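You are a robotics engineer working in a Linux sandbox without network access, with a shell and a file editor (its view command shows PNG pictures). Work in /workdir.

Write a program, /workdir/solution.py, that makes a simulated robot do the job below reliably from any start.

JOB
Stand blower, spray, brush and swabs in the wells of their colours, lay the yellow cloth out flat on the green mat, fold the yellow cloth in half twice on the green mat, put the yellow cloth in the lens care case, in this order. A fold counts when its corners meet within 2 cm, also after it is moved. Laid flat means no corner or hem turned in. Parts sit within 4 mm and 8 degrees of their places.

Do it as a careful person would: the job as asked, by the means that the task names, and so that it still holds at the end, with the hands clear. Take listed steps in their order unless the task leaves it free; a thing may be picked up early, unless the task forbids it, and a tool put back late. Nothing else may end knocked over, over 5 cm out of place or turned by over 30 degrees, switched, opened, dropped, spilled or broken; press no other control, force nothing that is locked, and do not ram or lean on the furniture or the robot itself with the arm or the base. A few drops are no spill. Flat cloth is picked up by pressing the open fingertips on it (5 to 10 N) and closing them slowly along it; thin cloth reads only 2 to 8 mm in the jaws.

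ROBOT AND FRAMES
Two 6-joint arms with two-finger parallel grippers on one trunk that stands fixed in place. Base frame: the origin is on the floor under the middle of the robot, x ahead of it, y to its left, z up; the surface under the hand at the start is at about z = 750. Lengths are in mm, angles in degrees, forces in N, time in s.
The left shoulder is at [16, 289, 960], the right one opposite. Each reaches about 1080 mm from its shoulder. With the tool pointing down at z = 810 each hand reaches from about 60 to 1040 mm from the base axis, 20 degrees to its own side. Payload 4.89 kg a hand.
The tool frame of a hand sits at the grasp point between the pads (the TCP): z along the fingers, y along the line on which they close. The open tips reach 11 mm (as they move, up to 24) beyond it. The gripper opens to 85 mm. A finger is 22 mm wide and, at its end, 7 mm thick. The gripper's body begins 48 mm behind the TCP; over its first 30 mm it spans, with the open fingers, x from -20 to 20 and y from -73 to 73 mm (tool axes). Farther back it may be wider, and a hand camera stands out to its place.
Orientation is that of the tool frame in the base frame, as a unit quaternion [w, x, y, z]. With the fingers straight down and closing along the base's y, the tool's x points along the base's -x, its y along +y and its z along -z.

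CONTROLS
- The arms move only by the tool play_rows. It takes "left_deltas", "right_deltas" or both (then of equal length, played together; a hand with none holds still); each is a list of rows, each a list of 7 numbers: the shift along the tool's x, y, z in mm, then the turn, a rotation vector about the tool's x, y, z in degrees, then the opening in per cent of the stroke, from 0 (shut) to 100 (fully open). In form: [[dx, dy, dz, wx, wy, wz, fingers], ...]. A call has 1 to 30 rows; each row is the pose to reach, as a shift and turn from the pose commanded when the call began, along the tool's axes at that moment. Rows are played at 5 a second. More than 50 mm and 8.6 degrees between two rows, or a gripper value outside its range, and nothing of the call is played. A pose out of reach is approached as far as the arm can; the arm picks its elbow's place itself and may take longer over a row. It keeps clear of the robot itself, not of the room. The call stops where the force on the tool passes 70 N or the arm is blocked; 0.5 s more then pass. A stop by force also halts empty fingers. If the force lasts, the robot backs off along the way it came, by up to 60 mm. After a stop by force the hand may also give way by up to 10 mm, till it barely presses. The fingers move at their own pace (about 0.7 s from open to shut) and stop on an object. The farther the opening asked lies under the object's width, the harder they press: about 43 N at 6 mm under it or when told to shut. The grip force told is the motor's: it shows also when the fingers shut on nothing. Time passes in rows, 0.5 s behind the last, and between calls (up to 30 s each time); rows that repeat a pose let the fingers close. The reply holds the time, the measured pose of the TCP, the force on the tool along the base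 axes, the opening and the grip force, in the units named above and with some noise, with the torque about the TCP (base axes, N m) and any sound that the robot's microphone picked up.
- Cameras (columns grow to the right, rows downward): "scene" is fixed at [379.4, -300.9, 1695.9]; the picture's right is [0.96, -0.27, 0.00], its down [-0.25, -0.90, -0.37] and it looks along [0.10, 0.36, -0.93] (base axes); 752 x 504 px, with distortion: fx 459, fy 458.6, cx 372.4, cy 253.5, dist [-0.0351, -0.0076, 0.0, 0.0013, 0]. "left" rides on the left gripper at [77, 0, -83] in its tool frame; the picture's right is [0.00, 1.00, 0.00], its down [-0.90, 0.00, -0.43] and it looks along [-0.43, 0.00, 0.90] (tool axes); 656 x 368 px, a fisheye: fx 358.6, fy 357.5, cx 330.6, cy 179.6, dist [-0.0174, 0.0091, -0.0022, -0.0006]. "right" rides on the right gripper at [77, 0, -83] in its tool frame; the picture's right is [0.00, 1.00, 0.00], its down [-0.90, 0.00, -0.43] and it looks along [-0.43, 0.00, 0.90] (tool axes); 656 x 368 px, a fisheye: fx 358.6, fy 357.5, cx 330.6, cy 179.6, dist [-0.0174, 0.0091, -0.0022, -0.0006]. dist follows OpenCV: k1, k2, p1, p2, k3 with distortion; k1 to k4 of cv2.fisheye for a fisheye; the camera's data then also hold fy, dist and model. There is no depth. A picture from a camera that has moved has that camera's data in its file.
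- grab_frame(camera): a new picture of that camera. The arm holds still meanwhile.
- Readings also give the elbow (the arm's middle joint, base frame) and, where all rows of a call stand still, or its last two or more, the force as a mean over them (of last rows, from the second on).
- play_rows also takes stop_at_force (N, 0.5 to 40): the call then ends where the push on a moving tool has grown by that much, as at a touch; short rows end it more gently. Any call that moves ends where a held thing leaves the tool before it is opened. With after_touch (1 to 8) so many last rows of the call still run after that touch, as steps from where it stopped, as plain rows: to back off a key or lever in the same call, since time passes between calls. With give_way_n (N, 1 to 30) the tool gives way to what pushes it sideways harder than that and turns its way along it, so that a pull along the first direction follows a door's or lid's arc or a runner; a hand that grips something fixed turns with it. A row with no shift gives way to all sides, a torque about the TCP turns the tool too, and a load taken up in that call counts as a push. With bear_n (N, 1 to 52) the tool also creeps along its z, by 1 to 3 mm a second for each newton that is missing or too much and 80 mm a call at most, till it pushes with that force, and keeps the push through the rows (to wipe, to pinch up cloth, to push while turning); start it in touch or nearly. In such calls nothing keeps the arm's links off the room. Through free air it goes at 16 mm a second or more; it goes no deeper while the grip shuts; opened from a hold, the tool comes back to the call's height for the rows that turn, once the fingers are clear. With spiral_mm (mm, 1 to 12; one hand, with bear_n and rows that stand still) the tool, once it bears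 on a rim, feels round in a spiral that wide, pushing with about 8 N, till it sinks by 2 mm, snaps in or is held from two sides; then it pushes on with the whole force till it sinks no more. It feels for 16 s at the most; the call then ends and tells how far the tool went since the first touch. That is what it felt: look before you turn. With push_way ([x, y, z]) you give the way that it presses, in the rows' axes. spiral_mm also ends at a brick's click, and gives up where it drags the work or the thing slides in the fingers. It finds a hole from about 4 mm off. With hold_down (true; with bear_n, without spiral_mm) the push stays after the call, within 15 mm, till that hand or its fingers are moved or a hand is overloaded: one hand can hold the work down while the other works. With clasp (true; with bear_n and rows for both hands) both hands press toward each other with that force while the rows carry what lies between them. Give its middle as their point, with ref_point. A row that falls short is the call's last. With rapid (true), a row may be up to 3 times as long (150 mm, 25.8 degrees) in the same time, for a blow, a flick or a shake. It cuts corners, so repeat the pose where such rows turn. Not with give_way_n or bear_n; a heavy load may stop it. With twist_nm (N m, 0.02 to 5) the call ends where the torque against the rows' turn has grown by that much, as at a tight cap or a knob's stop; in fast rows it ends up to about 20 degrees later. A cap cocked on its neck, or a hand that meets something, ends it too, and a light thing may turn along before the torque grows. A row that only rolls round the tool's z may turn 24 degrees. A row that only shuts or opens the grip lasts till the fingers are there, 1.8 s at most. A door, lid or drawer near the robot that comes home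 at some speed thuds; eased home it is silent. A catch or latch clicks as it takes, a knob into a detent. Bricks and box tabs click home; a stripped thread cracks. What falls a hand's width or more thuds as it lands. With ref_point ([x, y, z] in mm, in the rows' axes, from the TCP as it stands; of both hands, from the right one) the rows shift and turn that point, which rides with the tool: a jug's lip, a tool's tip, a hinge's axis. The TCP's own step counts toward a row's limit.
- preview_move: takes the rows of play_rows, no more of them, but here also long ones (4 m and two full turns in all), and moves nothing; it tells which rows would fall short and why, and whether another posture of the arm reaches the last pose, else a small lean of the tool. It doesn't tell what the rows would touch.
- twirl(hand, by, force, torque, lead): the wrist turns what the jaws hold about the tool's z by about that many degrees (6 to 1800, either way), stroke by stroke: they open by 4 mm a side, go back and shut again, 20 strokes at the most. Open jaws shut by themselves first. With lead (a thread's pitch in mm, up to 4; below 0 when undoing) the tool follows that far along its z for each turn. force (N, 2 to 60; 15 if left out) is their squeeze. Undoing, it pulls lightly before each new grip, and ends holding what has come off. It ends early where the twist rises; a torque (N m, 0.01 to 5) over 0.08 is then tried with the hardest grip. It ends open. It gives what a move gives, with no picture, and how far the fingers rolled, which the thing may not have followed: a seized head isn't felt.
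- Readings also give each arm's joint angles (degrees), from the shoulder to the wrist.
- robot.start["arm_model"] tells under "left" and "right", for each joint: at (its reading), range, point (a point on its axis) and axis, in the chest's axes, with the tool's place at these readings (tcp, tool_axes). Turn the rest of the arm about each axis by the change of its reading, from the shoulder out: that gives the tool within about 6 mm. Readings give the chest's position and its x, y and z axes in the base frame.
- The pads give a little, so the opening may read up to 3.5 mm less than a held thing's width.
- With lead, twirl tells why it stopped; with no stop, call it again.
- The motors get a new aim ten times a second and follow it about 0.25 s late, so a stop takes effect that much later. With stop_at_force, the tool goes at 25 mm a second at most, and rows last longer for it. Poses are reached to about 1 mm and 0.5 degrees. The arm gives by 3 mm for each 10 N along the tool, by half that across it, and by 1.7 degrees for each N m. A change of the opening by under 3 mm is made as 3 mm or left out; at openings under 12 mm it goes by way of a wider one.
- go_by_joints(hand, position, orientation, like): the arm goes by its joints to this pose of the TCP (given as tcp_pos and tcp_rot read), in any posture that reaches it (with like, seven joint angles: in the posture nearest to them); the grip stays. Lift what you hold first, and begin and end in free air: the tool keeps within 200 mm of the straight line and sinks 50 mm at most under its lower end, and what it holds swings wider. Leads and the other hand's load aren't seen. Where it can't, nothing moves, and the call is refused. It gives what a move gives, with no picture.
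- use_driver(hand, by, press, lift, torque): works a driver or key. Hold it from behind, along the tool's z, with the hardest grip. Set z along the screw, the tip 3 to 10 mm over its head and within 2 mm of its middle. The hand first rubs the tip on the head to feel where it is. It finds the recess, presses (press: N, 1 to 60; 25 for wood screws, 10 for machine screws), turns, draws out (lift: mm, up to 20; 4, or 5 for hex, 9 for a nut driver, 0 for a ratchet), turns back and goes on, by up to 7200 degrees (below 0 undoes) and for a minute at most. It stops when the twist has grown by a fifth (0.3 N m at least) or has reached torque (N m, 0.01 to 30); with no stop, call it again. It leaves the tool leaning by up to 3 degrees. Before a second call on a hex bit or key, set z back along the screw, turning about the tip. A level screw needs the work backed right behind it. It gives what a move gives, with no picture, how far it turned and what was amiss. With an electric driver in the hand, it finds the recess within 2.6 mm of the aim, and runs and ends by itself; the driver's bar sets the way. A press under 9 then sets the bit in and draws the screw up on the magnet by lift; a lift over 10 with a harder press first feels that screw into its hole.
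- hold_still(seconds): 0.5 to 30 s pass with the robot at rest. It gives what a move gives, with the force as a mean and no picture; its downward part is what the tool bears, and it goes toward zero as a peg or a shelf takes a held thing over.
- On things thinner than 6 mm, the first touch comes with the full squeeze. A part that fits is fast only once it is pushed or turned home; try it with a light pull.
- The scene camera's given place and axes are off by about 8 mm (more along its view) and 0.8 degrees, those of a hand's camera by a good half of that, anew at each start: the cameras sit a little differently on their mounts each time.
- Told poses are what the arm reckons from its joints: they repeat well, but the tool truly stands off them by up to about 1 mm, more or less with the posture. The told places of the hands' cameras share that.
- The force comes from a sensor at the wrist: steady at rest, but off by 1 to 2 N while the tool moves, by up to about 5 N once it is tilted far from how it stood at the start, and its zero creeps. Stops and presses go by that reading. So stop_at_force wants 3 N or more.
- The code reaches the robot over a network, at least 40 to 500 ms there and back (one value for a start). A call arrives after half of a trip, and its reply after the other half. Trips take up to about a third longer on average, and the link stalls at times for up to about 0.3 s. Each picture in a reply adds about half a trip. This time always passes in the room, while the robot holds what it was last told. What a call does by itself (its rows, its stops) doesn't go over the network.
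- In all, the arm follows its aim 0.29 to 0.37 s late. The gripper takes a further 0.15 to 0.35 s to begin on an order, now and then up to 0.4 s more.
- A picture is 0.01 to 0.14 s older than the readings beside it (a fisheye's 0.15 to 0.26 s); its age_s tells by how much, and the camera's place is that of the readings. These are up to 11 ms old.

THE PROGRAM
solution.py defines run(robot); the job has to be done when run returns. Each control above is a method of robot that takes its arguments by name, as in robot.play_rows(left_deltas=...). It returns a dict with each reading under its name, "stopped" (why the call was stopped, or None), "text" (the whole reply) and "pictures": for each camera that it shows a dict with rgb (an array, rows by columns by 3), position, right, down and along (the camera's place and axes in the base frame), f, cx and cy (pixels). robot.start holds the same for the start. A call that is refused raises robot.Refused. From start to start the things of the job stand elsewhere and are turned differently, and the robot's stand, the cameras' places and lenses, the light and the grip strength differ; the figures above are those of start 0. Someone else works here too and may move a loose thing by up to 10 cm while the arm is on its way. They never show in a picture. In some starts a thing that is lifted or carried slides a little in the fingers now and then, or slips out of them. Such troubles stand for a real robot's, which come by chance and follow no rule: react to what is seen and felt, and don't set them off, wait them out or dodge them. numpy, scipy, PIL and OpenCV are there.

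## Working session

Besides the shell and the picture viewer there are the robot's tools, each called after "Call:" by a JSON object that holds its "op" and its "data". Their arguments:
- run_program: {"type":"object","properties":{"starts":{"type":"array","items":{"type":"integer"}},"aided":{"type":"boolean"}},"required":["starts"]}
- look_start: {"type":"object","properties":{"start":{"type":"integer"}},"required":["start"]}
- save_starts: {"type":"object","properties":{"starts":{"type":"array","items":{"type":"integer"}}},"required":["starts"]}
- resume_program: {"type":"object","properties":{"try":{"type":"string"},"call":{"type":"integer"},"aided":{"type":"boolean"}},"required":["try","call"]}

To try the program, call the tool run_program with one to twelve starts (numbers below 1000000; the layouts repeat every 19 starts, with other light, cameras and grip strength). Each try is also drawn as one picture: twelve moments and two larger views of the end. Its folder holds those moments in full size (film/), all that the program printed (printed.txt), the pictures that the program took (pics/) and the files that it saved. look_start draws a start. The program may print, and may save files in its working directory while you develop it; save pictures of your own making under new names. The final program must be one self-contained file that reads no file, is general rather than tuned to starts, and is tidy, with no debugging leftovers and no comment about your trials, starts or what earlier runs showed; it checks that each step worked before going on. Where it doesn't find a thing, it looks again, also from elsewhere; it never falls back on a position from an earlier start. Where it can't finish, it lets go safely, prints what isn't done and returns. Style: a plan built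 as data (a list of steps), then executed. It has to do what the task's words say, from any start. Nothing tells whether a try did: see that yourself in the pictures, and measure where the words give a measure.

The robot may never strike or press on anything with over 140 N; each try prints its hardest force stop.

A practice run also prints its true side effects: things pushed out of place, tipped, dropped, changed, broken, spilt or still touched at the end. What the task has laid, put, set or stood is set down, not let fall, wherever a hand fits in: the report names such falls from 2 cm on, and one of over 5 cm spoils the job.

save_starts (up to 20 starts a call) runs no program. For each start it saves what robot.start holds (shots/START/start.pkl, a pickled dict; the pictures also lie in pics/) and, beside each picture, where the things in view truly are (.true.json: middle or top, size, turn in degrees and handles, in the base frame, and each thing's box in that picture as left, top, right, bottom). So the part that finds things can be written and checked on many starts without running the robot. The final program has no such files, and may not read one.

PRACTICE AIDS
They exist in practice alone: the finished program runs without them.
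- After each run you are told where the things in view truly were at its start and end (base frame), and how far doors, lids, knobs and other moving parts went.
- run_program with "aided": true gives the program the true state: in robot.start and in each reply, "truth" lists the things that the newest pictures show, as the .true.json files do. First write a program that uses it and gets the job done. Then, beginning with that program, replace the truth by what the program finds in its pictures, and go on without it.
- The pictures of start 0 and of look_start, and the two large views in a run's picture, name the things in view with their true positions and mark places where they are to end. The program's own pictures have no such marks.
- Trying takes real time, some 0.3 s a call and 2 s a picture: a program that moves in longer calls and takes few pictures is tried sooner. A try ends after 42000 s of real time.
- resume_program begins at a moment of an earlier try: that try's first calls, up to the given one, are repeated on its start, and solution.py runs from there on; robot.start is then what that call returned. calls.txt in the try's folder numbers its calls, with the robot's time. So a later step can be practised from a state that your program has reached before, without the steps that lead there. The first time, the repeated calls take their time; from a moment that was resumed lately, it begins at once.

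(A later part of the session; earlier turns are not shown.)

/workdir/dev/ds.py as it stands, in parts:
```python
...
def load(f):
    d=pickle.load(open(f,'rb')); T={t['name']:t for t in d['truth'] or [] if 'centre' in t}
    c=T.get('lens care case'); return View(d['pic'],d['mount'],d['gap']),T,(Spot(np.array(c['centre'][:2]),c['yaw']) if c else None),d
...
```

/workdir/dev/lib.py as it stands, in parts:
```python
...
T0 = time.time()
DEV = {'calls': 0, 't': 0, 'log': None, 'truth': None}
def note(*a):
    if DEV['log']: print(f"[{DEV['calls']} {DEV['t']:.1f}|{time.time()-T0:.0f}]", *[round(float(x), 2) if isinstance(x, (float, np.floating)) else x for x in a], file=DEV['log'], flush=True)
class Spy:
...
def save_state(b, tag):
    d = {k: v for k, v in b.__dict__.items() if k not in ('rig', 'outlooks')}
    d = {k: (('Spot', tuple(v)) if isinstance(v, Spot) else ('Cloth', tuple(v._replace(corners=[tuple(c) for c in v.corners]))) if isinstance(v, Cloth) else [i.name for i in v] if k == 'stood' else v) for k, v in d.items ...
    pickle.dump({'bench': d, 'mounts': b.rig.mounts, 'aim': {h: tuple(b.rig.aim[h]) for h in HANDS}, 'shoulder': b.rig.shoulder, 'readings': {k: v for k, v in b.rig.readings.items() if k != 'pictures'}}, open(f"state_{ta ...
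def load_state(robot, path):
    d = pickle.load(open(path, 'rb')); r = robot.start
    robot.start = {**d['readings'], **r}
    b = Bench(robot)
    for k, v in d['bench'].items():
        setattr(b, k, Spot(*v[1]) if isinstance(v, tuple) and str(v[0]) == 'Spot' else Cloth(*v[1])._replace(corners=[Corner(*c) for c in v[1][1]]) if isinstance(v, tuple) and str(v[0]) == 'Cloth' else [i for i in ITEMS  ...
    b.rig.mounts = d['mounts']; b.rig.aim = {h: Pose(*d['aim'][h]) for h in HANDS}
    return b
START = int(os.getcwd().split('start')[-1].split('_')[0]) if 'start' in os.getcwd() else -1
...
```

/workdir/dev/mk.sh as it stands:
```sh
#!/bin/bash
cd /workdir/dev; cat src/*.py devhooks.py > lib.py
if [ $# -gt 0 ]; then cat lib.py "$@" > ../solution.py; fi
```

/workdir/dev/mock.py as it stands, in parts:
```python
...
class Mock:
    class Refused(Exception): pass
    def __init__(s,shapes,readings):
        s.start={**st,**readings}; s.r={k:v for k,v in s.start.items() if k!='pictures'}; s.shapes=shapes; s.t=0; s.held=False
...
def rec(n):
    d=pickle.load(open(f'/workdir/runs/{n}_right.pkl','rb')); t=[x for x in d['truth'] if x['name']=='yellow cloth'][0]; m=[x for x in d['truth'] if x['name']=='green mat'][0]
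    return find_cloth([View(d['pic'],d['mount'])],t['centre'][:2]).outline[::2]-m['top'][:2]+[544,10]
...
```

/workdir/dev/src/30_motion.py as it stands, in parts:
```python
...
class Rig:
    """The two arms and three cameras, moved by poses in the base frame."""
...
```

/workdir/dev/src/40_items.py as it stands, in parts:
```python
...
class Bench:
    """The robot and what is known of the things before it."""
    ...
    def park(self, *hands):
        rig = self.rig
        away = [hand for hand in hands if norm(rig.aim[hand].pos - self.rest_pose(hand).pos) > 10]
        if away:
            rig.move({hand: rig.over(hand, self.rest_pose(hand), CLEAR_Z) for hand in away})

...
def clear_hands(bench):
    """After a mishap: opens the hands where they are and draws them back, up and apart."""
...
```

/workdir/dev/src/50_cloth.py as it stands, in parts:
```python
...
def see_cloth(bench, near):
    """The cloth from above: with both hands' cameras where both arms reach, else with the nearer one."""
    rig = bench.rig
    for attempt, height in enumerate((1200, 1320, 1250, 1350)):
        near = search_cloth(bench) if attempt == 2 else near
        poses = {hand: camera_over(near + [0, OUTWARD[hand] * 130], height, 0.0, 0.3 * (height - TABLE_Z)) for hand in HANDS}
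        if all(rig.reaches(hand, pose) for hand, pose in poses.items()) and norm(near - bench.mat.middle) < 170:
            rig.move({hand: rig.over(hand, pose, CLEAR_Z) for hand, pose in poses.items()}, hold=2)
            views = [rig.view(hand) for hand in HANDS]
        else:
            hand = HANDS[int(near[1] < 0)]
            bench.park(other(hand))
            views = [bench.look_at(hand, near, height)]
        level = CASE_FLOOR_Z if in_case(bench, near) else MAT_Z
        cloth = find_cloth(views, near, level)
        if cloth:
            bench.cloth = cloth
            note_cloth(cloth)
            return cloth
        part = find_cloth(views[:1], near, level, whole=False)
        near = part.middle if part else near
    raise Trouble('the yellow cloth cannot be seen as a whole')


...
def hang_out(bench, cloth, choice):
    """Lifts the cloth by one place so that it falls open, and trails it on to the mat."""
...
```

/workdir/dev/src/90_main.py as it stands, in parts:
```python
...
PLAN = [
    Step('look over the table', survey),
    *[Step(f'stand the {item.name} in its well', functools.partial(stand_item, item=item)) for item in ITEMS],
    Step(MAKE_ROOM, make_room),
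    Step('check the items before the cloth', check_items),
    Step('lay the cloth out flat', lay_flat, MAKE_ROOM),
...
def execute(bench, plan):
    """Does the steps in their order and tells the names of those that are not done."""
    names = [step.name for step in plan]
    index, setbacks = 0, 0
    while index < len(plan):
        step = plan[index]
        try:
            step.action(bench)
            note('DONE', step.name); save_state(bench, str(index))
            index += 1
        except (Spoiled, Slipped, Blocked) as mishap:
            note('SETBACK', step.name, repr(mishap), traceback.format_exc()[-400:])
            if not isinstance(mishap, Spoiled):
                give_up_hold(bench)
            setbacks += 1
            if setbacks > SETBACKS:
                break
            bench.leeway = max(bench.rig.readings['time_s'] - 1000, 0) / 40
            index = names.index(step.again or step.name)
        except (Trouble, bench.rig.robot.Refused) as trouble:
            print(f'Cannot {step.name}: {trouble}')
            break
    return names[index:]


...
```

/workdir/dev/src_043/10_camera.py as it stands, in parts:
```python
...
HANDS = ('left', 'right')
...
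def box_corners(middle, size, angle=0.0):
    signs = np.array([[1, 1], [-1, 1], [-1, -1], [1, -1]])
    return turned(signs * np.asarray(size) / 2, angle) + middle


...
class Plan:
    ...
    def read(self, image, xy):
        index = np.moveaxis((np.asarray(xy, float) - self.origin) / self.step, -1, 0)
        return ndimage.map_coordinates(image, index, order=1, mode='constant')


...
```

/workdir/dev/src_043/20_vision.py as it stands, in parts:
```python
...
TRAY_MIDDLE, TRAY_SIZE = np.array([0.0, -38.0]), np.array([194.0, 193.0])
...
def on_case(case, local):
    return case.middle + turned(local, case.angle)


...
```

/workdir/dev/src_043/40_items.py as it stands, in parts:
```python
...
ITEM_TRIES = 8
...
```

```bash
cd /workdir/dev; cat > e31.py <<'E'
def lenient(f):
    def g(b):
        try: f(b)
        except Trouble as e:
            note('TROUBLE', e, traceback.format_exc()[-500:]); print('trouble', e); clear_hands(b)
    return g
class Late(BaseException): pass
_play = Rig.play
def _timed(s, rows, options):
    if time.time() - T0 > 6300: raise Late
    return _play(s, rows, options)
Rig.play = _timed
def run(robot):
    global ITEM_TRIES, HEM_INSETS
    if START % 3 == 0: HEM_INSETS = (5.5, 3.5, 1.5, 3.5)
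    b = Bench(Spy(robot)); ITEM_TRIES = 6
    plan = [s._replace(action=lenient(s.action)) if 1 <= k <= 6 else s for k, s in enumerate(PLAN)]
    try: print(len(execute(b, plan)), 'left'); b.park(*HANDS)
    except Late: note('LATE'); print('late')
    except BaseException: note(traceback.format_exc()); print('exception')
E
cat > strip.py <<'E'
"""src/*.py -> a tidy solution without the logging calls."""
import ast, glob, re, sys, builtins
src = ''.join(open(f).read() for f in sorted(glob.glob('/workdir/dev/src/*.py')))
DEBUG = {'note', 'note_cloth', 'ct', 'spy', 'peer', 'save_state'}
def is_debug(n):
    if isinstance(n, ast.Expr) and isinstance(n.value, ast.Call) and getattr(n.value.func, 'id', None) in DEBUG: return True
    return isinstance(n, ast.Assign) and getattr(n.targets[0], 'id', None) == 'pressed'
lines = src.split('\n'); assert src.isascii()
for n in sorted((n for n in ast.walk(ast.parse(src)) if is_debug(n)), key=lambda n: (-n.lineno, -n.col_offset)):
    head, tail = lines[n.lineno - 1][:n.col_offset], lines[n.end_lineno - 1][n.end_col_offset:]
    if head.endswith('; '): head = head[:-2]
    elif tail.startswith('; '): tail = tail[2:]
    lines[n.lineno - 1:n.end_lineno] = [head + tail] if (head + tail).strip() else []
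out = '\n'.join(lines)
out = re.sub(r'except (\([^)]*\)) as mishap:\n(?!\s+if not isinstance)', r'except \1:\n', out)
tree = ast.parse(out)
stored = {n.id for n in ast.walk(tree) if isinstance(n, ast.Name) and isinstance(n.ctx, ast.Store)}
stored |= {n.name for n in ast.walk(tree) if isinstance(n, (ast.FunctionDef, ast.ClassDef, ast.ExceptHandler))}
stored |= {n.arg for n in ast.walk(tree) if isinstance(n, ast.arg)}
stored |= {a.asname or a.name for n in ast.walk(tree) if isinstance(n, (ast.Import, ast.ImportFrom)) for a in n.names}
loaded = {n.id for n in ast.walk(tree) if isinstance(n, ast.Name) and isinstance(n.ctx, ast.Load)}
attrs = {n.attr for n in ast.walk(tree) if isinstance(n, ast.Attribute)}
print('undefined', loaded - stored - set(dir(builtins)))
print('unused', stored - loaded - attrs - {'_', None, '__init__', 'run'})
for f in ast.walk(tree):
    if isinstance(f, ast.FunctionDef):
        st = {n.id for n in ast.walk(f) if isinstance(n, ast.Name) and isinstance(n.ctx, ast.Store)} | {a.arg for a in f.args.args}
        ld = {n.id for n in ast.walk(f) if isinstance(n, ast.Name) and isinstance(n.ctx, ast.Load)}
        if st - ld - {'_', 'self'}: print('unused in', f.name, st - ld - {'_', 'self'})
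print('long lines', [(k + 1, len(l)) for k, l in enumerate(out.split('\n')) if len(l) > 135], 'semicolons', [l for l in out.split('\n') if '; ' in l and '"' not in l and '#' not in l])
open(sys.argv[1] if len(sys.argv) > 1 else '/workdir/dev/final.py', 'w').write(out)
print(len(out.split('\n')), 'lines')
E
python3 strip.py
./mk.sh
cat > /tmp/mk31.py <<'E'
import sys; sys.argv=['x','176']; sys.path.insert(0,'/workdir/dev')
from mock import *
import shutil
exec(open('/workdir/dev/e31.py').read(), lib.__dict__)
path='/workdir/runs/007_start64/state_room.pkl'
def bench(shapes):
    m=Mock(shapes,pickle.load(open(path,'rb'))['readings']); b=load_state(Spy(m),path); b.rig.mounts={}; return b,m
lib.locate_case=lambda bench,hand,view=None: bench.case
lib.find_case=lambda *a: None
lib.TWO_LAYERS=1.5
def stage(f,shapes,pushes=(),tag=''):
    b,m=bench(shapes); pushes=list(pushes); di=lib.smooth
    def d(*a): di(*a); m.shapes=pushes.pop(0)
    lib.smooth=d
    if f is not lay_flat: see_cloth(b,shapes[0].mean(0))
    f(b); lib.smooth=di; save_state(b,'x'); print('done',f.__name__,round(DEV['t']),end='; '); shutil.copy('log.txt',f'log_{f.__name__}{tag}.txt'); return b
stage(lay_flat,[rec('007_start64/v117'),rec('007_start49/v161'),box_corners([564,2],[232,246],2)],[[box_corners([545,2],[246,246],1)]])
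stage(fold_once,[box_corners([545,2],[246,246],1),box_corners([545,6],[128,246],35)])
stage(fold_again,[box_corners([545,6],[128,246],35),box_corners([520,-4],[126,126],1)])
b,m=bench([0]); tray=on_case(b.case,TRAY_MIDDLE)
b=stage(pack,[box_corners([520,-4],[126,126],1)]+[box_corners(tray,[126,126],b.case.angle)])
hang_out(b,b.cloth,0); print('hang ok')
E
cd /workdir/dev; python3 /tmp/mk31.py; tail -8 /tmp/mock_start176/log.txt | cut -c1-200
```

```text
undefined set()
unused {'settle'}
unused in paint_places {'count'}
unused in survey {'misses'}
unused in spread {'grips'}
long lines [(2115, 137)] semicolons ['Lengths are in mm, angles in degrees, forces in N; places are in the base frame.', "    print('Not done: ' + '; '.join(undone) if undone else 'The job is done.')"]
2266 lines
done lay_flat 88; done fold_once 36; done fold_again 50; done pack 46; hang ok
[126 53.2|4] move None {'bear_n': 7} ('left', array([516.98, 349.24, 777.  ]), array([-0.1, -0.4, -0.1]), 2.0)
[127 54.5|4] move None {} ('left', array([516.98, 349.24, 791.  ]), array([-0.1, -0.4, -0.1]), 2.0)
[127 54.5|4] PINCH [2.0] [2.0]
[128 61.0|4] move None {} ('left', array([ 520.18,   33.37, 1182.1 ]), array([-0.1, -0.4, -0.1]), 2.0)
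[129 67.3|4] move None {} ('left', array([522.14, 118.98, 802.1 ]), array([-0.1, -0.4, -0.1]), 2.0)
[130 68.4|4] move None {} ('left', array([522.14, 118.98, 781.1 ]), array([-0.1, -0.4, -0.1]), 2.0)
[131 69.7|4] move None {} ('left', array([522.14, 118.98, 781.1 ]), array([-0.1, -0.4, -0.1]), 42.0)
[132 71.0|4] move None {} ('left', array([522.14, 118.98, 851.1 ]), array([-0.1, -0.4, -0.1]), 42.0)
```

```bash
cd /workdir/dev; ./mk.sh e31.py; python3 -c "import ast;ast.parse(open('/workdir/solution.py').read())"; wc -l ../solution.py
```

```text
2394 ../solution.py
```

Call:
{"op": "run_program", "data": {"starts": [228,229,231,233,234,237,238,239,240,241,244,245], "aided": true}}

```text
start 228: the program ran to its end; ended at 508 s after 222 calls; force stops 0; side effects: none; picture: runs/044_start228/film.png
truly, at the start (base frame, mm): lens care case middle [581.0, 244.0, 766.0], turned -1.0 degrees; orange air blower middle [425.0, -238.0, 799.0], turned 104.0 degrees; blue spray bottle middle [510.0, -295.0, 791.0], turned 121.0 degrees; green lens brush middle [509.0, -173.0, 794.0], turned -173.0 degrees; purple swab tube middle [445.0, -330.0, 787.0], turned 134.0 degrees; yellow cloth middle [618.0, -223.0, 764.0], its own corners [[629.0, -134.0, 751.0], [566.0, -193.0, 751.0], [543.0, -328.0, 751.0], [720.0, -211.0, 751.0]], 39% lying open; green mat top [544.0, 60.0, 752.0], turned -90.0 degrees; lens care case top [580.0, 206.0, 757.0], turned -1.0 degrees; tilt foot middle [826.0, -306.0, 857.0], turned -78.0 degrees; lens cap middle [783.0, -383.0, 822.0], turned -78.0 degrees; focus ring middle [792.0, -381.0, 822.0], turned to 20.0 degrees (shut 0.0, open 120.0); rubber foot middle [831.0, -172.0, 868.0], turned -78.0 degrees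; rubber foot middle [880.0, -395.0, 868.0], turned -78.0 degrees; console power button middle [824.0, 107.0, 788.0], slid to -0.0 (shut 0.0, open 2.0); projector middle [917.0, -270.0, 810.0], turned -78.0 degrees
truly, at the end (base frame, mm): lens care case middle [579.0, 241.0, 766.0], turned 0.0 degrees; orange air blower middle [513.0, 340.0, 804.0], turned 151.0 degrees; blue spray bottle middle [562.0, 340.0, 797.0], turned 128.0 degrees; green lens brush middle [606.0, 340.0, 799.0], turned -171.0 degrees; purple swab tube middle [650.0, 339.0, 792.0], turned 140.0 degrees; yellow cloth middle [577.0, 202.0, 761.0], its own corners [[516.0, 146.0, 765.0], [520.0, 149.0, 759.0], [517.0, 147.0, 762.0], [514.0, 148.0, 764.0]], 27% lying open; green mat top [544.0, 60.0, 752.0], turned -90.0 degrees; lens care case top [579.0, 203.0, 757.0], turned 0.0 degrees; white power plug middle [441.0, -653.0, 755.0], turned 0.0 degrees; white power plug middle [483.0, -653.0, 755.0], turned 0.0 degrees; red video plug middle [526.0, -653.0, 756.0], turned 0.0 degrees; folded orange t-shirt middle [258.0, 790.0, 771.0], turned 1.0 degrees; red video plug middle [568.0, -653.0, 756.0], turned 0.0 degrees; folded orange t-shirt middle [255.0, 781.0, 750.0], turned -1.0 degrees; white power lead middle [462.0, -781.0, 753.0]; red video lead middle [547.0, -781.0, 753.0]
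truly, parts that move: focus ring turns from 0 (shut) to 120 (open) degrees: 20 at the start, 20 to 20 on the way, 20 at the end; console power button slides from 0 (shut) to 2 (open) mm: -0 at the start, -0 to -0 on the way, -0 at the end
0 left

start 229: the program ran to its end; ended at 974 s after 416 calls; force stops 0; side effects: lk cloth is still touched; picture: runs/044_start229/film.png
truly, at the start (base frame, mm): lens care case middle [565.0, 178.0, 766.0], turned 69.0 degrees; orange air blower middle [445.0, -235.0, 799.0], turned 171.0 degrees; blue spray bottle middle [514.0, -248.0, 791.0], turned 105.0 degrees; green lens brush middle [437.0, -326.0, 794.0], turned -83.0 degrees; purple swab tube middle [509.0, -396.0, 787.0], turned -1.0 degrees; yellow cloth middle [639.0, -291.0, 763.0], its own corners [[627.0, -197.0, 751.0], [578.0, -267.0, 751.0], [566.0, -381.0, 751.0], [752.0, -284.0, 751.0]], 40% lying open; green mat top [544.0, 10.0, 752.0], turned -90.0 degrees; lens care case top [600.0, 164.0, 757.0], turned 69.0 degrees; lens cap middle [783.0, -433.0, 822.0], turned -78.0 degrees; tilt foot middle [826.0, -356.0, 857.0], turned -77.0 degrees; focus ring middle [792.0, -431.0, 822.0], turned to 20.0 degrees (shut 0.0, open 120.0); rubber foot middle [880.0, -445.0, 868.0], turned -78.0 degrees; rubber foot middle [831.0, -222.0, 868.0], turned -78.0 degrees; console power button middle [824.0, 57.0, 788.0], slid to -0.0 (shut 0.0, open 2.0); projector middle [917.0, -320.0, 810.0], turned -78.0 degrees; red video plug middle [568.0, -703.0, 756.0], turned 0.0 degrees
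truly, at the end (base frame, mm): lens care case middle [562.0, 307.0, 765.0], turned 69.0 degrees; orange air blower middle [445.0, 280.0, 804.0], turned 102.0 degrees; blue spray bottle middle [464.0, 326.0, 797.0], turned 112.0 degrees; green lens brush middle [479.0, 368.0, 799.0], turned -97.0 degrees; purple swab tube middle [496.0, 410.0, 792.0], turned 3.0 degrees; yellow cloth middle [541.0, 3.0, 757.0], its own corners [[554.0, -118.0, 753.0], [547.0, -111.0, 753.0], [434.0, 60.0, 763.0], [442.0, 54.0, 764.0]], 44% lying open; green mat top [544.0, 10.0, 752.0], turned -90.0 degrees; lens care case top [597.0, 294.0, 756.0], turned 69.0 degrees; console power button middle [824.0, 57.0, 788.0], slid to -0.0 (shut 0.0, open 2.0); rubber foot middle [831.0, -222.0, 868.0], turned -78.0 degrees; dust filter middle [915.0, -175.0, 817.0], turned -78.0 degrees; games console middle [958.0, 165.0, 777.0], turned -90.0 degrees
truly, parts that move: focus ring turns from 0 (shut) to 120 (open) degrees: 20 at the start, 20 to 20 on the way, 20 at the end; console power button slides from 0 (shut) to 2 (open) mm: -0 at the start, -0 to -0 on the way, -0 at the end
late

start 231: the program ran to its end; ended at 1055 s after 433 calls; force stops 0; side effects: remote was pushed out of place; lk cloth is still touched; picture: runs/044_start231/film.png
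truly, at the start (base frame, mm): lens care case middle [794.0, 279.0, 765.0], turned 92.0 degrees; orange air blower middle [616.0, -123.0, 799.0], turned -109.0 degrees; blue spray bottle middle [660.0, -202.0, 791.0], turned -82.0 degrees; green lens brush middle [684.0, -360.0, 794.0], turned -44.0 degrees; purple swab tube middle [647.0, -422.0, 787.0], turned -69.0 degrees; yellow cloth middle [736.0, -294.0, 764.0], its own corners [[749.0, -208.0, 751.0], [680.0, -265.0, 751.0], [675.0, -355.0, 811.0], [849.0, -325.0, 752.0]], 36% lying open; green mat top [694.0, 60.0, 752.0], turned -90.0 degrees; lens care case top [831.0, 280.0, 756.0], turned 92.0 degrees
truly, at the end (base frame, mm): lens care case middle [768.0, 362.0, 764.0], turned 93.0 degrees; orange air blower middle [673.0, 289.0, 804.0], turned -109.0 degrees; blue spray bottle middle [671.0, 339.0, 796.0], turned -119.0 degrees; green lens brush middle [669.0, 384.0, 799.0], turned 156.0 degrees; purple swab tube middle [667.0, 427.0, 792.0], turned -72.0 degrees; yellow cloth middle [626.0, 38.0, 760.0], its own corners [[726.0, -82.0, 756.0], [602.0, -61.0, 776.0], [621.0, 160.0, 753.0], [702.0, 141.0, 753.0]], 58% lying open; green mat top [694.0, 60.0, 752.0], turned -90.0 degrees; lens care case top [806.0, 364.0, 755.0], turned 93.0 degrees; console power button middle [974.0, 107.0, 788.0], slid to -0.0 (shut 0.0, open 2.0); rubber foot middle [981.0, -172.0, 868.0], turned -78.0 degrees
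truly, parts that move: focus ring turns from 0 (shut) to 120 (open) degrees: 20 at the start, 20 to 20 on the way, 20 at the end; console power button slides from 0 (shut) to 2 (open) mm: -0 at the start, -0 to -0 on the way, -0 at the end; brown spares box lid flap turns from 90 (shut) to 0 (open) degrees: 0 at the start, 0 to 0 on the way, 0 at the end; brown spares box right lid wing turns from 90 (shut) to 0 (open) degrees: 0 at the start, 0 to 0 on the way, 0 at the end
late

start 233: the program ran to its end; ended at 545 s after 248 calls; force stops 0; side effects: none; picture: runs/044_start233/film.png
truly, at the start (base frame, mm): lens care case middle [655.0, 334.0, 765.0], turned 18.0 degrees; orange air blower middle [534.0, -201.0, 799.0], turned 83.0 degrees; blue spray bottle middle [614.0, -150.0, 791.0], turned 131.0 degrees; green lens brush middle [590.0, -218.0, 794.0], turned -27.0 degrees; purple swab tube middle [609.0, -388.0, 787.0], turned -173.0 degrees; yellow cloth middle [719.0, -285.0, 763.0], its own corners [[709.0, -178.0, 751.0], [659.0, -261.0, 751.0], [654.0, -389.0, 759.0], [792.0, -293.0, 751.0]], 38% lying open; green mat top [644.0, 60.0, 752.0], turned -90.0 degrees; lens care case top [667.0, 298.0, 756.0], turned 18.0 degrees; remote control middle [870.0, 500.0, 759.0], turned -6.0 degrees
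truly, at the end (base frame, mm): lens care case middle [648.0, 334.0, 765.0], turned 20.0 degrees; orange air blower middle [551.0, 405.0, 804.0], turned 98.0 degrees; blue spray bottle middle [599.0, 421.0, 797.0], turned 117.0 degrees; green lens brush middle [641.0, 436.0, 799.0], turned -27.0 degrees; purple swab tube middle [682.0, 451.0, 792.0], turned -176.0 degrees; yellow cloth middle [660.0, 298.0, 761.0], its own corners [[623.0, 227.0, 766.0], [624.0, 233.0, 758.0], [624.0, 223.0, 759.0], [627.0, 223.0, 767.0]], 27% lying open; green mat top [644.0, 60.0, 752.0], turned -90.0 degrees; lens care case top [661.0, 299.0, 757.0], turned 20.0 degrees; white power plug middle [541.0, -653.0, 755.0], turned 0.0 degrees; folded orange t-shirt middle [358.0, 790.0, 771.0], turned 1.0 degrees; folded orange t-shirt middle [355.0, 781.0, 750.0], turned -1.0 degrees; white power plug middle [583.0, -653.0, 755.0], turned 0.0 degrees; red video plug middle [626.0, -653.0, 756.0], turned 0.0 degrees; brown spares box right lid wing middle [75.0, 706.0, 741.0], turned to 0.0 degrees (shut 90.0, open 0.0); brown spares box lid flap middle [171.0, 805.0, 741.0], turned to 0.0 degrees (shut 90.0, open 0.0); white power lead middle [562.0, -781.0, 753.0]
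truly, parts that move: brown spares box right lid wing turns from 90 (shut) to 0 (open) degrees: 0 at the start, 0 to 0 on the way, 0 at the end; brown spares box lid flap turns from 90 (shut) to 0 (open) degrees: 0 at the start, 0 to 0 on the way, 0 at the end; focus ring turns from 0 (shut) to 120 (open) degrees: 20 at the start, 20 to 20 on the way, 20 at the end; console power button slides from 0 (shut) to 2 (open) mm: -0 at the start, -0 to -0 on the way, -0 at the end
0 left

start 234: the program ran to its end; ended at 648 s after 289 calls; force stops 0; side effects: none; picture: runs/044_start234/film.png
truly, at the start (base frame, mm): lens care case middle [779.0, 188.0, 766.0], turned -112.0 degrees; orange air blower middle [614.0, -219.0, 799.0], turned 144.0 degrees; blue spray bottle middle [587.0, -312.0, 791.0], turned 30.0 degrees; green lens brush middle [746.0, -441.0, 794.0], turned 32.0 degrees; purple swab tube middle [692.0, -414.0, 787.0], turned -162.0 degrees; yellow cloth middle [755.0, -267.0, 765.0], its own corners [[762.0, -189.0, 751.0], [713.0, -253.0, 751.0], [686.0, -376.0, 751.0], [854.0, -250.0, 751.0]], 39% lying open; green mat top [694.0, 10.0, 752.0], turned -90.0 degrees; lens care case top [744.0, 202.0, 757.0], turned -112.0 degrees; lens cap middle [933.0, -433.0, 822.0], turned -78.0 degrees; focus ring middle [942.0, -431.0, 822.0], turned to 20.0 degrees (shut 0.0, open 120.0); white power plug middle [633.0, -703.0, 755.0], turned 0.0 degrees; red video plug middle [676.0, -703.0, 756.0], turned 0.0 degrees; white power plug middle [591.0, -703.0, 755.0], turned 0.0 degrees; tilt foot middle [976.0, -356.0, 857.0], turned -77.0 degrees; red video plug middle [718.0, -703.0, 756.0], turned 0.0 degrees; console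 power button middle [974.0, 57.0, 788.0], slid to -0.0 (shut 0.0, open 2.0)
truly, at the end (base frame, mm): lens care case middle [773.0, 182.0, 766.0], turned -114.0 degrees; orange air blower middle [890.0, 206.0, 806.0], turned 161.0 degrees; blue spray bottle middle [869.0, 160.0, 799.0], turned 33.0 degrees; green lens brush middle [851.0, 119.0, 802.0], turned 35.0 degrees; purple swab tube middle [834.0, 78.0, 795.0], turned -151.0 degrees; yellow cloth middle [738.0, 198.0, 761.0], its own corners [[770.0, 121.0, 764.0], [766.0, 126.0, 758.0], [769.0, 123.0, 760.0], [767.0, 119.0, 762.0]], 27% lying open; green mat top [694.0, 10.0, 752.0], turned -90.0 degrees; lens care case top [739.0, 197.0, 757.0], turned -114.0 degrees; folded orange t-shirt middle [408.0, 740.0, 771.0], turned 1.0 degrees; folded orange t-shirt middle [405.0, 731.0, 750.0], turned -1.0 degrees; brown spares box lid flap middle [221.0, 755.0, 741.0], turned to 0.0 degrees (shut 90.0, open 0.0); white power plug middle [591.0, -703.0, 755.0], turned 0.0 degrees; white power plug middle [633.0, -703.0, 755.0], turned 0.0 degrees
truly, parts that move: focus ring turns from 0 (shut) to 120 (open) degrees: 20 at the start, 20 to 20 on the way, 20 at the end; console power button slides from 0 (shut) to 2 (open) mm: -0 at the start, -0 to -0 on the way, -0 at the end; brown spares box lid flap turns from 90 (shut) to 0 (open) degrees: 0 at the start, 0 to 0 on the way, 0 at the end; brown spares box right lid wing turns from 90 (shut) to 0 (open) degrees: 0 at the start, 0 to 0 on the way, 0 at the end; brown spares box lid turns from 90 (shut) to 0 (open) degrees: -0 at the start, -0 to -0 on the way, -0 at the end
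0 left

start 237: the program ran to its end; ended at 936 s after 414 calls; force stops 0; side effects: lk cloth is still touched; picture: runs/044_start237/film.png
truly, at the start (base frame, mm): lens care case middle [654.0, 271.0, 766.0], turned -32.0 degrees; orange air blower middle [741.0, -389.0, 799.0], turned -37.0 degrees; blue spray bottle middle [555.0, -219.0, 791.0], turned 171.0 degrees; green lens brush middle [639.0, -288.0, 794.0], turned -128.0 degrees; purple swab tube middle [632.0, -375.0, 787.0], turned -41.0 degrees; yellow cloth middle [724.0, -219.0, 764.0], its own corners [[700.0, -135.0, 751.0], [674.0, -226.0, 751.0], [705.0, -349.0, 751.0], [828.0, -178.0, 752.0]], 43% lying open; green mat top [644.0, 60.0, 752.0], turned -90.0 degrees; lens care case top [634.0, 239.0, 757.0], turned -32.0 degrees; lens cap middle [883.0, -383.0, 822.0], turned -78.0 degrees; focus ring middle [892.0, -381.0, 822.0], turned to 20.0 degrees (shut 0.0, open 120.0); red video plug middle [626.0, -653.0, 756.0], turned 0.0 degrees; white power plug middle [583.0, -653.0, 755.0], turned 0.0 degrees; red video plug middle [668.0, -653.0, 756.0], turned 0.0 degrees; white power plug middle [541.0, -653.0, 755.0], turned 0.0 degrees; tilt foot middle [926.0, -306.0, 857.0], turned -77.0 degrees; rubber foot middle [980.0, -395.0, 868.0], turned -78.0 degrees
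truly, at the end (base frame, mm): lens care case middle [649.0, 381.0, 765.0], turned -31.0 degrees; orange air blower middle [641.0, 500.0, 804.0], turned 3.0 degrees; blue spray bottle middle [684.0, 474.0, 797.0], turned -139.0 degrees; green lens brush middle [723.0, 451.0, 799.0], turned -93.0 degrees; purple swab tube middle [761.0, 429.0, 792.0], turned -6.0 degrees; yellow cloth middle [610.0, 46.0, 759.0], its own corners [[549.0, -16.0, 761.0], [555.0, -4.0, 760.0], [565.0, -15.0, 755.0], [550.0, -12.0, 759.0]], 25% lying open; green mat top [644.0, 60.0, 752.0], turned -90.0 degrees; lens care case top [630.0, 349.0, 756.0], turned -31.0 degrees; console power button middle [924.0, 107.0, 788.0], slid to -0.0 (shut 0.0, open 2.0); rubber foot middle [931.0, -172.0, 868.0], turned -78.0 degrees; tilt foot middle [926.0, -306.0, 857.0], turned -77.0 degrees; games console middle [1058.0, 215.0, 777.0], turned -90.0 degrees; lens cap middle [883.0, -383.0, 822.0], turned -78.0 degrees; focus ring middle [892.0, -381.0, 822.0], turned to 20.0 degrees (shut 0.0, open 120.0); projector middle [1017.0, -270.0, 810.0], turned -78.0 degrees; remote control middle [870.0, 500.0, 759.0], turned -6.0 degrees
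truly, parts that move: focus ring turns from 0 (shut) to 120 (open) degrees: 20 at the start, 20 to 20 on the way, 20 at the end; console power button slides from 0 (shut) to 2 (open) mm: -0 at the start, -0 to -0 on the way, -0 at the end; brown spares box lid flap turns from 90 (shut) to 0 (open) degrees: 0 at the start, 0 to 0 on the way, 0 at the end; brown spares box right lid wing turns from 90 (shut) to 0 (open) degrees: 0 at the start, 0 to 0 on the way, 0 at the end
late

start 238: the program ran to its end; ended at 1000 s after 448 calls; force stops 0; side effects: lk cloth is still touched; picture: runs/044_start238/film.png
truly, at the start (base frame, mm): lens care case middle [677.0, 358.0, 764.0], turned -167.0 degrees; orange air blower middle [550.0, -219.0, 799.0], turned -122.0 degrees; blue spray bottle middle [656.0, -496.0, 791.0], turned -118.0 degrees; green lens brush middle [639.0, -185.0, 794.0], turned -177.0 degrees; purple swab tube middle [548.0, -328.0, 787.0], turned 178.0 degrees; yellow cloth middle [724.0, -309.0, 765.0], its own corners [[720.0, -208.0, 751.0], [664.0, -280.0, 751.0], [680.0, -420.0, 780.0], [819.0, -265.0, 754.0]], 38% lying open; green mat top [644.0, 10.0, 752.0], turned -90.0 degrees; lens care case top [668.0, 395.0, 755.0], turned -167.0 degrees; console power button middle [924.0, 57.0, 788.0], slid to -0.0 (shut 0.0, open 2.0); rubber foot middle [931.0, -222.0, 868.0], turned -78.0 degrees; tilt foot middle [926.0, -356.0, 857.0], turned -78.0 degrees
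truly, at the end (base frame, mm): lens care case middle [677.0, 354.0, 764.0], turned -168.0 degrees; orange air blower middle [763.0, 272.0, 804.0], turned -127.0 degrees; blue spray bottle middle [714.0, 261.0, 796.0], turned -32.0 degrees; green lens brush middle [669.0, 253.0, 799.0], turned -159.0 degrees; purple swab tube middle [627.0, 244.0, 792.0], turned -179.0 degrees; yellow cloth middle [658.0, 55.0, 765.0], its own corners [[596.0, 120.0, 777.0], [721.0, 2.0, 753.0], [743.0, -32.0, 753.0], [616.0, 112.0, 763.0]], 33% lying open; green mat top [644.0, 10.0, 752.0], turned -90.0 degrees; lens care case top [669.0, 391.0, 755.0], turned -168.0 degrees; folded orange t-shirt middle [358.0, 740.0, 771.0], turned 1.0 degrees; folded orange t-shirt middle [355.0, 731.0, 750.0], turned -1.0 degrees; brown spares box lid flap middle [171.0, 755.0, 741.0], turned to 0.0 degrees (shut 90.0, open 0.0); brown spares box right lid wing middle [75.0, 656.0, 741.0], turned to 0.0 degrees (shut 90.0, open 0.0); remote control middle [870.0, 450.0, 759.0], turned -6.0 degrees; games console middle [1058.0, 165.0, 777.0], turned -90.0 degrees
truly, parts that move: console power button slides from 0 (shut) to 2 (open) mm: -0 at the start, -0 to -0 on the way, -0 at the end; brown spares box right lid wing turns from 90 (shut) to 0 (open) degrees: 0 at the start, 0 to 0 on the way, 0 at the end; focus ring turns from 0 (shut) to 120 (open) degrees: 20 at the start, 20 to 20 on the way, 20 at the end; brown spares box lid flap turns from 90 (shut) to 0 (open) degrees: 0 at the start, 0 to 0 on the way, 0 at the end
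late

start 239: the program ran to its end; ended at 1042 s after 431 calls; force stops 0; side effects: none; picture: runs/044_start239/film.png
truly, at the start (base frame, mm): lens care case middle [635.0, 244.0, 766.0], turned -118.0 degrees; orange air blower middle [485.0, -208.0, 799.0], turned -145.0 degrees; blue spray bottle middle [476.0, -394.0, 791.0], turned -52.0 degrees; green lens brush middle [478.0, -319.0, 794.0], turned -140.0 degrees; purple swab tube middle [405.0, -113.0, 787.0], turned 56.0 degrees; yellow cloth middle [648.0, -225.0, 767.0], its own corners [[638.0, -135.0, 751.0], [592.0, -211.0, 751.0], [638.0, -351.0, 788.0], [716.0, -186.0, 753.0]], 37% lying open; green mat top [544.0, 60.0, 752.0], turned -90.0 degrees; lens care case top [602.0, 262.0, 757.0], turned -118.0 degrees; lens cap middle [783.0, -383.0, 822.0], turned -78.0 degrees; focus ring middle [792.0, -381.0, 822.0], turned to 20.0 degrees (shut 0.0, open 120.0); tilt foot middle [826.0, -306.0, 857.0], turned -77.0 degrees; rubber foot middle [831.0, -172.0, 868.0], turned -78.0 degrees; console power button middle [824.0, 107.0, 788.0], slid to -0.0 (shut 0.0, open 2.0); rubber foot middle [880.0, -395.0, 868.0], turned -78.0 degrees; red video plug middle [526.0, -653.0, 756.0], turned 0.0 degrees; white power plug middle [483.0, -653.0, 755.0], turned 0.0 degrees
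truly, at the end (base frame, mm): lens care case middle [643.0, 279.0, 765.0], turned -144.0 degrees; orange air blower middle [756.0, 240.0, 806.0], turned -84.0 degrees; blue spray bottle middle [714.0, 210.0, 799.0], turned -49.0 degrees; green lens brush middle [678.0, 184.0, 801.0], turned -138.0 degrees; purple swab tube middle [642.0, 159.0, 795.0], turned 61.0 degrees; yellow cloth middle [618.0, 308.0, 760.0], its own corners [[613.0, 230.0, 758.0], [606.0, 227.0, 758.0], [601.0, 227.0, 772.0], [604.0, 249.0, 763.0]], 28% lying open; green mat top [544.0, 60.0, 752.0], turned -90.0 degrees; lens care case top [621.0, 310.0, 756.0], turned -144.0 degrees; white power plug middle [441.0, -653.0, 755.0], turned 0.0 degrees; white power plug middle [483.0, -653.0, 755.0], turned 0.0 degrees; red video plug middle [526.0, -653.0, 756.0], turned 0.0 degrees; folded orange t-shirt middle [258.0, 790.0, 771.0], turned 1.0 degrees; red video plug middle [568.0, -653.0, 756.0], turned 0.0 degrees; folded orange t-shirt middle [255.0, 781.0, 750.0], turned -1.0 degrees; white power lead middle [462.0, -781.0, 753.0]; red video lead middle [547.0, -781.0, 753.0]
truly, parts that move: focus ring turns from 0 (shut) to 120 (open) degrees: 20 at the start, 20 to 20 on the way, 20 at the end; console power button slides from 0 (shut) to 2 (open) mm: -0 at the start, -0 to -0 on the way, -0 at the end; inner pliers handle turns from 0 (shut) to 172 (open) degrees: -0 at the start, -0 to -0 on the way, -0 at the end
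0 left

start 240: the program ran to its end; ended at 465 s after 225 calls; force stops 0; side effects: none; picture: runs/044_start240/film.png
truly, at the start (base frame, mm): lens care case middle [568.0, 440.0, 764.0], turned 29.0 degrees; orange air blower middle [442.0, -82.0, 799.0], turned 28.0 degrees; blue spray bottle middle [467.0, -241.0, 791.0], turned 10.0 degrees; green lens brush middle [458.0, -306.0, 794.0], turned 118.0 degrees; purple swab tube middle [526.0, -274.0, 787.0], turned 155.0 degrees; yellow cloth middle [633.0, -184.0, 764.0], its own corners [[625.0, -79.0, 751.0], [574.0, -158.0, 751.0], [568.0, -264.0, 781.0], [713.0, -185.0, 751.0]], 34% lying open; green mat top [544.0, 110.0, 752.0], turned -90.0 degrees; lens care case top [587.0, 407.0, 755.0], turned 29.0 degrees; tilt foot middle [826.0, -256.0, 857.0], turned -78.0 degrees; rubber foot middle [831.0, -122.0, 868.0], turned -78.0 degrees; lens cap middle [783.0, -333.0, 822.0], turned -78.0 degrees; focus ring middle [792.0, -331.0, 822.0], turned to 20.0 degrees (shut 0.0, open 120.0); rubber foot middle [880.0, -345.0, 868.0], turned -78.0 degrees; projector middle [917.0, -220.0, 810.0], turned -78.0 degrees; dust filter middle [915.0, -75.0, 817.0], turned -78.0 degrees; console power button middle [824.0, 157.0, 788.0], slid to -0.0 (shut 0.0, open 2.0)
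truly, at the end (base frame, mm): lens care case middle [568.0, 440.0, 764.0], turned 29.0 degrees; orange air blower middle [462.0, 492.0, 804.0], turned 28.0 degrees; blue spray bottle middle [504.0, 516.0, 796.0], turned 98.0 degrees; green lens brush middle [543.0, 538.0, 799.0], turned 119.0 degrees; purple swab tube middle [583.0, 560.0, 792.0], turned 149.0 degrees; yellow cloth middle [588.0, 403.0, 759.0], its own corners [[568.0, 323.0, 764.0], [569.0, 330.0, 756.0], [565.0, 325.0, 757.0], [565.0, 324.0, 765.0]], 27% lying open; green mat top [544.0, 110.0, 752.0], turned -90.0 degrees; lens care case top [586.0, 407.0, 755.0], turned 29.0 degrees; white power plug middle [441.0, -603.0, 755.0], turned 0.0 degrees; white power plug middle [483.0, -603.0, 755.0], turned 0.0 degrees; red video plug middle [526.0, -603.0, 756.0], turned 0.0 degrees; red video plug middle [568.0, -603.0, 756.0], turned 0.0 degrees; white power lead middle [462.0, -731.0, 753.0]; red video lead middle [547.0, -731.0, 753.0]; folded orange t-shirt middle [258.0, 840.0, 771.0], turned 1.0 degrees; folded orange t-shirt middle [255.0, 831.0, 750.0], turned -1.0 degrees
truly, parts that move: focus ring turns from 0 (shut) to 120 (open) degrees: 20 at the start, 20 to 20 on the way, 20 at the end; console power button slides from 0 (shut) to 2 (open) mm: -0 at the start, -0 to -0 on the way, -0 at the end
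0 left

start 241: the program ran to its end; ended at 808 s after 369 calls; force stops 0; side effects: none; picture: runs/044_start241/film.png
truly, at the start (base frame, mm): lens care case middle [686.0, 236.0, 766.0], turned 17.0 degrees; orange air blower middle [633.0, -134.0, 799.0], turned -4.0 degrees; blue spray bottle middle [664.0, -414.0, 791.0], turned -11.0 degrees; green lens brush middle [640.0, -336.0, 794.0], turned 91.0 degrees; purple swab tube middle [512.0, -217.0, 787.0], turned 13.0 degrees; yellow cloth middle [704.0, -283.0, 767.0], its own corners [[706.0, -197.0, 751.0], [660.0, -270.0, 751.0], [655.0, -398.0, 754.0], [789.0, -246.0, 752.0]], 34% lying open; green mat top [644.0, 60.0, 752.0], turned -90.0 degrees; lens care case top [697.0, 200.0, 757.0], turned 17.0 degrees; lens cap middle [883.0, -383.0, 822.0], turned -78.0 degrees; focus ring middle [892.0, -381.0, 822.0], turned to 20.0 degrees (shut 0.0, open 120.0); tilt foot middle [926.0, -306.0, 857.0], turned -78.0 degrees; red video plug middle [668.0, -653.0, 756.0], turned 0.0 degrees; red video plug middle [626.0, -653.0, 756.0], turned 0.0 degrees; white power plug middle [583.0, -653.0, 755.0], turned 0.0 degrees; white power plug middle [541.0, -653.0, 755.0], turned 0.0 degrees; rubber foot middle [931.0, -172.0, 868.0], turned -78.0 degrees
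truly, at the end (base frame, mm): lens care case middle [687.0, 234.0, 766.0], turned 18.0 degrees; orange air blower middle [592.0, 308.0, 805.0], turned -1.0 degrees; blue spray bottle middle [640.0, 323.0, 797.0], turned -9.0 degrees; green lens brush middle [683.0, 336.0, 800.0], turned 95.0 degrees; purple swab tube middle [725.0, 349.0, 793.0], turned 15.0 degrees; yellow cloth middle [697.0, 197.0, 761.0], its own corners [[666.0, 125.0, 759.0], [657.0, 128.0, 759.0], [655.0, 128.0, 774.0], [660.0, 134.0, 781.0]], 27% lying open; green mat top [644.0, 60.0, 752.0], turned -90.0 degrees; lens care case top [698.0, 198.0, 757.0], turned 18.0 degrees; white power plug middle [541.0, -653.0, 755.0], turned 0.0 degrees; folded orange t-shirt middle [358.0, 790.0, 771.0], turned 1.0 degrees; folded orange t-shirt middle [355.0, 781.0, 750.0], turned -1.0 degrees; white power plug middle [583.0, -653.0, 755.0], turned 0.0 degrees; red video plug middle [626.0, -653.0, 756.0], turned 0.0 degrees; brown spares box right lid wing middle [75.0, 706.0, 741.0], turned to 0.0 degrees (shut 90.0, open 0.0); white power lead middle [562.0, -781.0, 753.0]; brown spares box lid flap middle [171.0, 805.0, 741.0], turned to 0.0 degrees (shut 90.0, open 0.0)
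truly, parts that move: focus ring turns from 0 (shut) to 120 (open) degrees: 20 at the start, 20 to 20 on the way, 20 at the end; brown spares box right lid wing turns from 90 (shut) to 0 (open) degrees: 0 at the start, 0 to 0 on the way, 0 at the end; brown spares box lid flap turns from 90 (shut) to 0 (open) degrees: 0 at the start, 0 to 0 on the way, 0 at the end; console power button slides from 0 (shut) to 2 (open) mm: -0 at the start, -0 to -0 on the way, -0 at the end
0 left

start 244: the program ran to its end; ended at 929 s after 436 calls; force stops 0; side effects: lk cloth is still touched; picture: runs/044_start244/film.png
truly, at the start (base frame, mm): lens care case middle [718.0, 335.0, 764.0], turned -176.0 degrees; orange air blower middle [590.0, -203.0, 799.0], turned -51.0 degrees; blue spray bottle middle [669.0, -206.0, 791.0], turned -21.0 degrees; green lens brush middle [670.0, -489.0, 794.0], turned 11.0 degrees; purple swab tube middle [626.0, -326.0, 787.0], turned 119.0 degrees; yellow cloth middle [785.0, -330.0, 765.0], its own corners [[777.0, -229.0, 751.0], [725.0, -305.0, 751.0], [754.0, -456.0, 770.0], [852.0, -302.0, 751.0]], 38% lying open; green mat top [694.0, 10.0, 752.0], turned -90.0 degrees; lens care case top [715.0, 373.0, 755.0], turned -176.0 degrees; lens cap middle [933.0, -433.0, 822.0], turned -78.0 degrees; tilt foot middle [976.0, -356.0, 857.0], turned -78.0 degrees; rubber foot middle [981.0, -222.0, 868.0], turned -78.0 degrees; focus ring middle [942.0, -431.0, 822.0], turned to 20.0 degrees (shut 0.0, open 120.0)
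truly, at the end (base frame, mm): lens care case middle [719.0, 338.0, 764.0], turned -176.0 degrees; orange air blower middle [794.0, 244.0, 804.0], turned -47.0 degrees; blue spray bottle middle [744.0, 240.0, 796.0], turned -21.0 degrees; green lens brush middle [699.0, 237.0, 799.0], turned 17.0 degrees; purple swab tube middle [655.0, 236.0, 792.0], turned 126.0 degrees; yellow cloth middle [773.0, -18.0, 759.0], its own corners [[799.0, 138.0, 773.0], [758.0, -54.0, 754.0], [786.0, -181.0, 751.0], [644.0, 5.0, 761.0]], 63% lying open; green mat top [694.0, 10.0, 752.0], turned -90.0 degrees; lens care case top [717.0, 375.0, 755.0], turned -176.0 degrees; console power button middle [974.0, 57.0, 788.0], slid to -0.0 (shut 0.0, open 2.0); rubber foot middle [981.0, -222.0, 868.0], turned -78.0 degrees; dust filter middle [1065.0, -175.0, 817.0], turned -78.0 degrees; games console middle [1108.0, 165.0, 777.0], turned -90.0 degrees; tilt foot middle [976.0, -356.0, 857.0], turned -78.0 degrees; projector middle [1067.0, -320.0, 810.0], turned -78.0 degrees; remote control middle [920.0, 450.0, 759.0], turned -6.0 degrees; lens cap middle [933.0, -433.0, 822.0], turned -78.0 degrees
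truly, parts that move: focus ring turns from 0 (shut) to 120 (open) degrees: 20 at the start, 20 to 20 on the way, 20 at the end; brown spares box right lid wing turns from 90 (shut) to 0 (open) degrees: 0 at the start, 0 to 0 on the way, 0 at the end; brown spares box lid flap turns from 90 (shut) to 0 (open) degrees: 0 at the start, 0 to 0 on the way, 0 at the end; brown spares box lid turns from 90 (shut) to 0 (open) degrees: -0 at the start, -0 to -0 on the way, -0 at the end; console power button slides from 0 (shut) to 2 (open) mm: -0 at the start, -0 to -0 on the way, -0 at the end; brown spares box right back ear turns from 90 (shut) to 0 (open) degrees: 0 at the start, 0 to 0 on the way, 0 at the end
late

start 245: the program ran to its end; ended at 946 s after 384 calls; force stops 0; side effects: lk cloth is still touched; picture: runs/044_start245/film.png
truly, at the start (base frame, mm): lens care case middle [797.0, 215.0, 765.0], turned 80.0 degrees; orange air blower middle [661.0, -475.0, 799.0], turned 91.0 degrees; blue spray bottle middle [587.0, -208.0, 791.0], turned -20.0 degrees; green lens brush middle [587.0, -262.0, 794.0], turned -132.0 degrees; purple swab tube middle [636.0, -199.0, 787.0], turned 93.0 degrees; yellow cloth middle [781.0, -315.0, 763.0], its own corners [[766.0, -223.0, 751.0], [715.0, -295.0, 751.0], [744.0, -444.0, 757.0], [883.0, -283.0, 751.0]], 43% lying open; green mat top [694.0, 10.0, 752.0], turned -90.0 degrees; lens care case top [834.0, 208.0, 757.0], turned 80.0 degrees
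truly, at the end (base frame, mm): lens care case middle [796.0, 292.0, 764.0], turned 80.0 degrees; orange air blower middle [688.0, 242.0, 804.0], turned 89.0 degrees; blue spray bottle middle [697.0, 292.0, 796.0], turned 11.0 degrees; green lens brush middle [705.0, 336.0, 799.0], turned -139.0 degrees; purple swab tube middle [712.0, 380.0, 792.0], turned 91.0 degrees; yellow cloth middle [666.0, -11.0, 925.0], its own corners [[666.0, -70.0, 867.0], [682.0, -62.0, 873.0], [657.0, -71.0, 875.0], [667.0, -72.0, 870.0]], 9% lying open; green mat top [694.0, 10.0, 752.0], turned -90.0 degrees; lens care case top [833.0, 286.0, 755.0], turned 80.0 degrees; console power button middle [974.0, 57.0, 788.0], slid to -0.0 (shut 0.0, open 2.0); rubber foot middle [981.0, -222.0, 868.0], turned -78.0 degrees; white power plug middle [591.0, -703.0, 755.0], turned 0.0 degrees; white power plug middle [633.0, -703.0, 755.0], turned 0.0 degrees
truly, parts that move: brown spares box right lid wing turns from 90 (shut) to 0 (open) degrees: 0 at the start, 0 to 0 on the way, 0 at the end; brown spares box lid flap turns from 90 (shut) to 0 (open) degrees: 0 at the start, 0 to 0 on the way, 0 at the end; brown spares box lid turns from 90 (shut) to 0 (open) degrees: -0 at the start, -0 to -0 on the way, -0 at the end; focus ring turns from 0 (shut) to 120 (open) degrees: 20 at the start, 20 to 20 on the way, 20 at the end; console power button slides from 0 (shut) to 2 (open) mm: -0 at the start, -0 to -0 on the way, -0 at the end
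late
```

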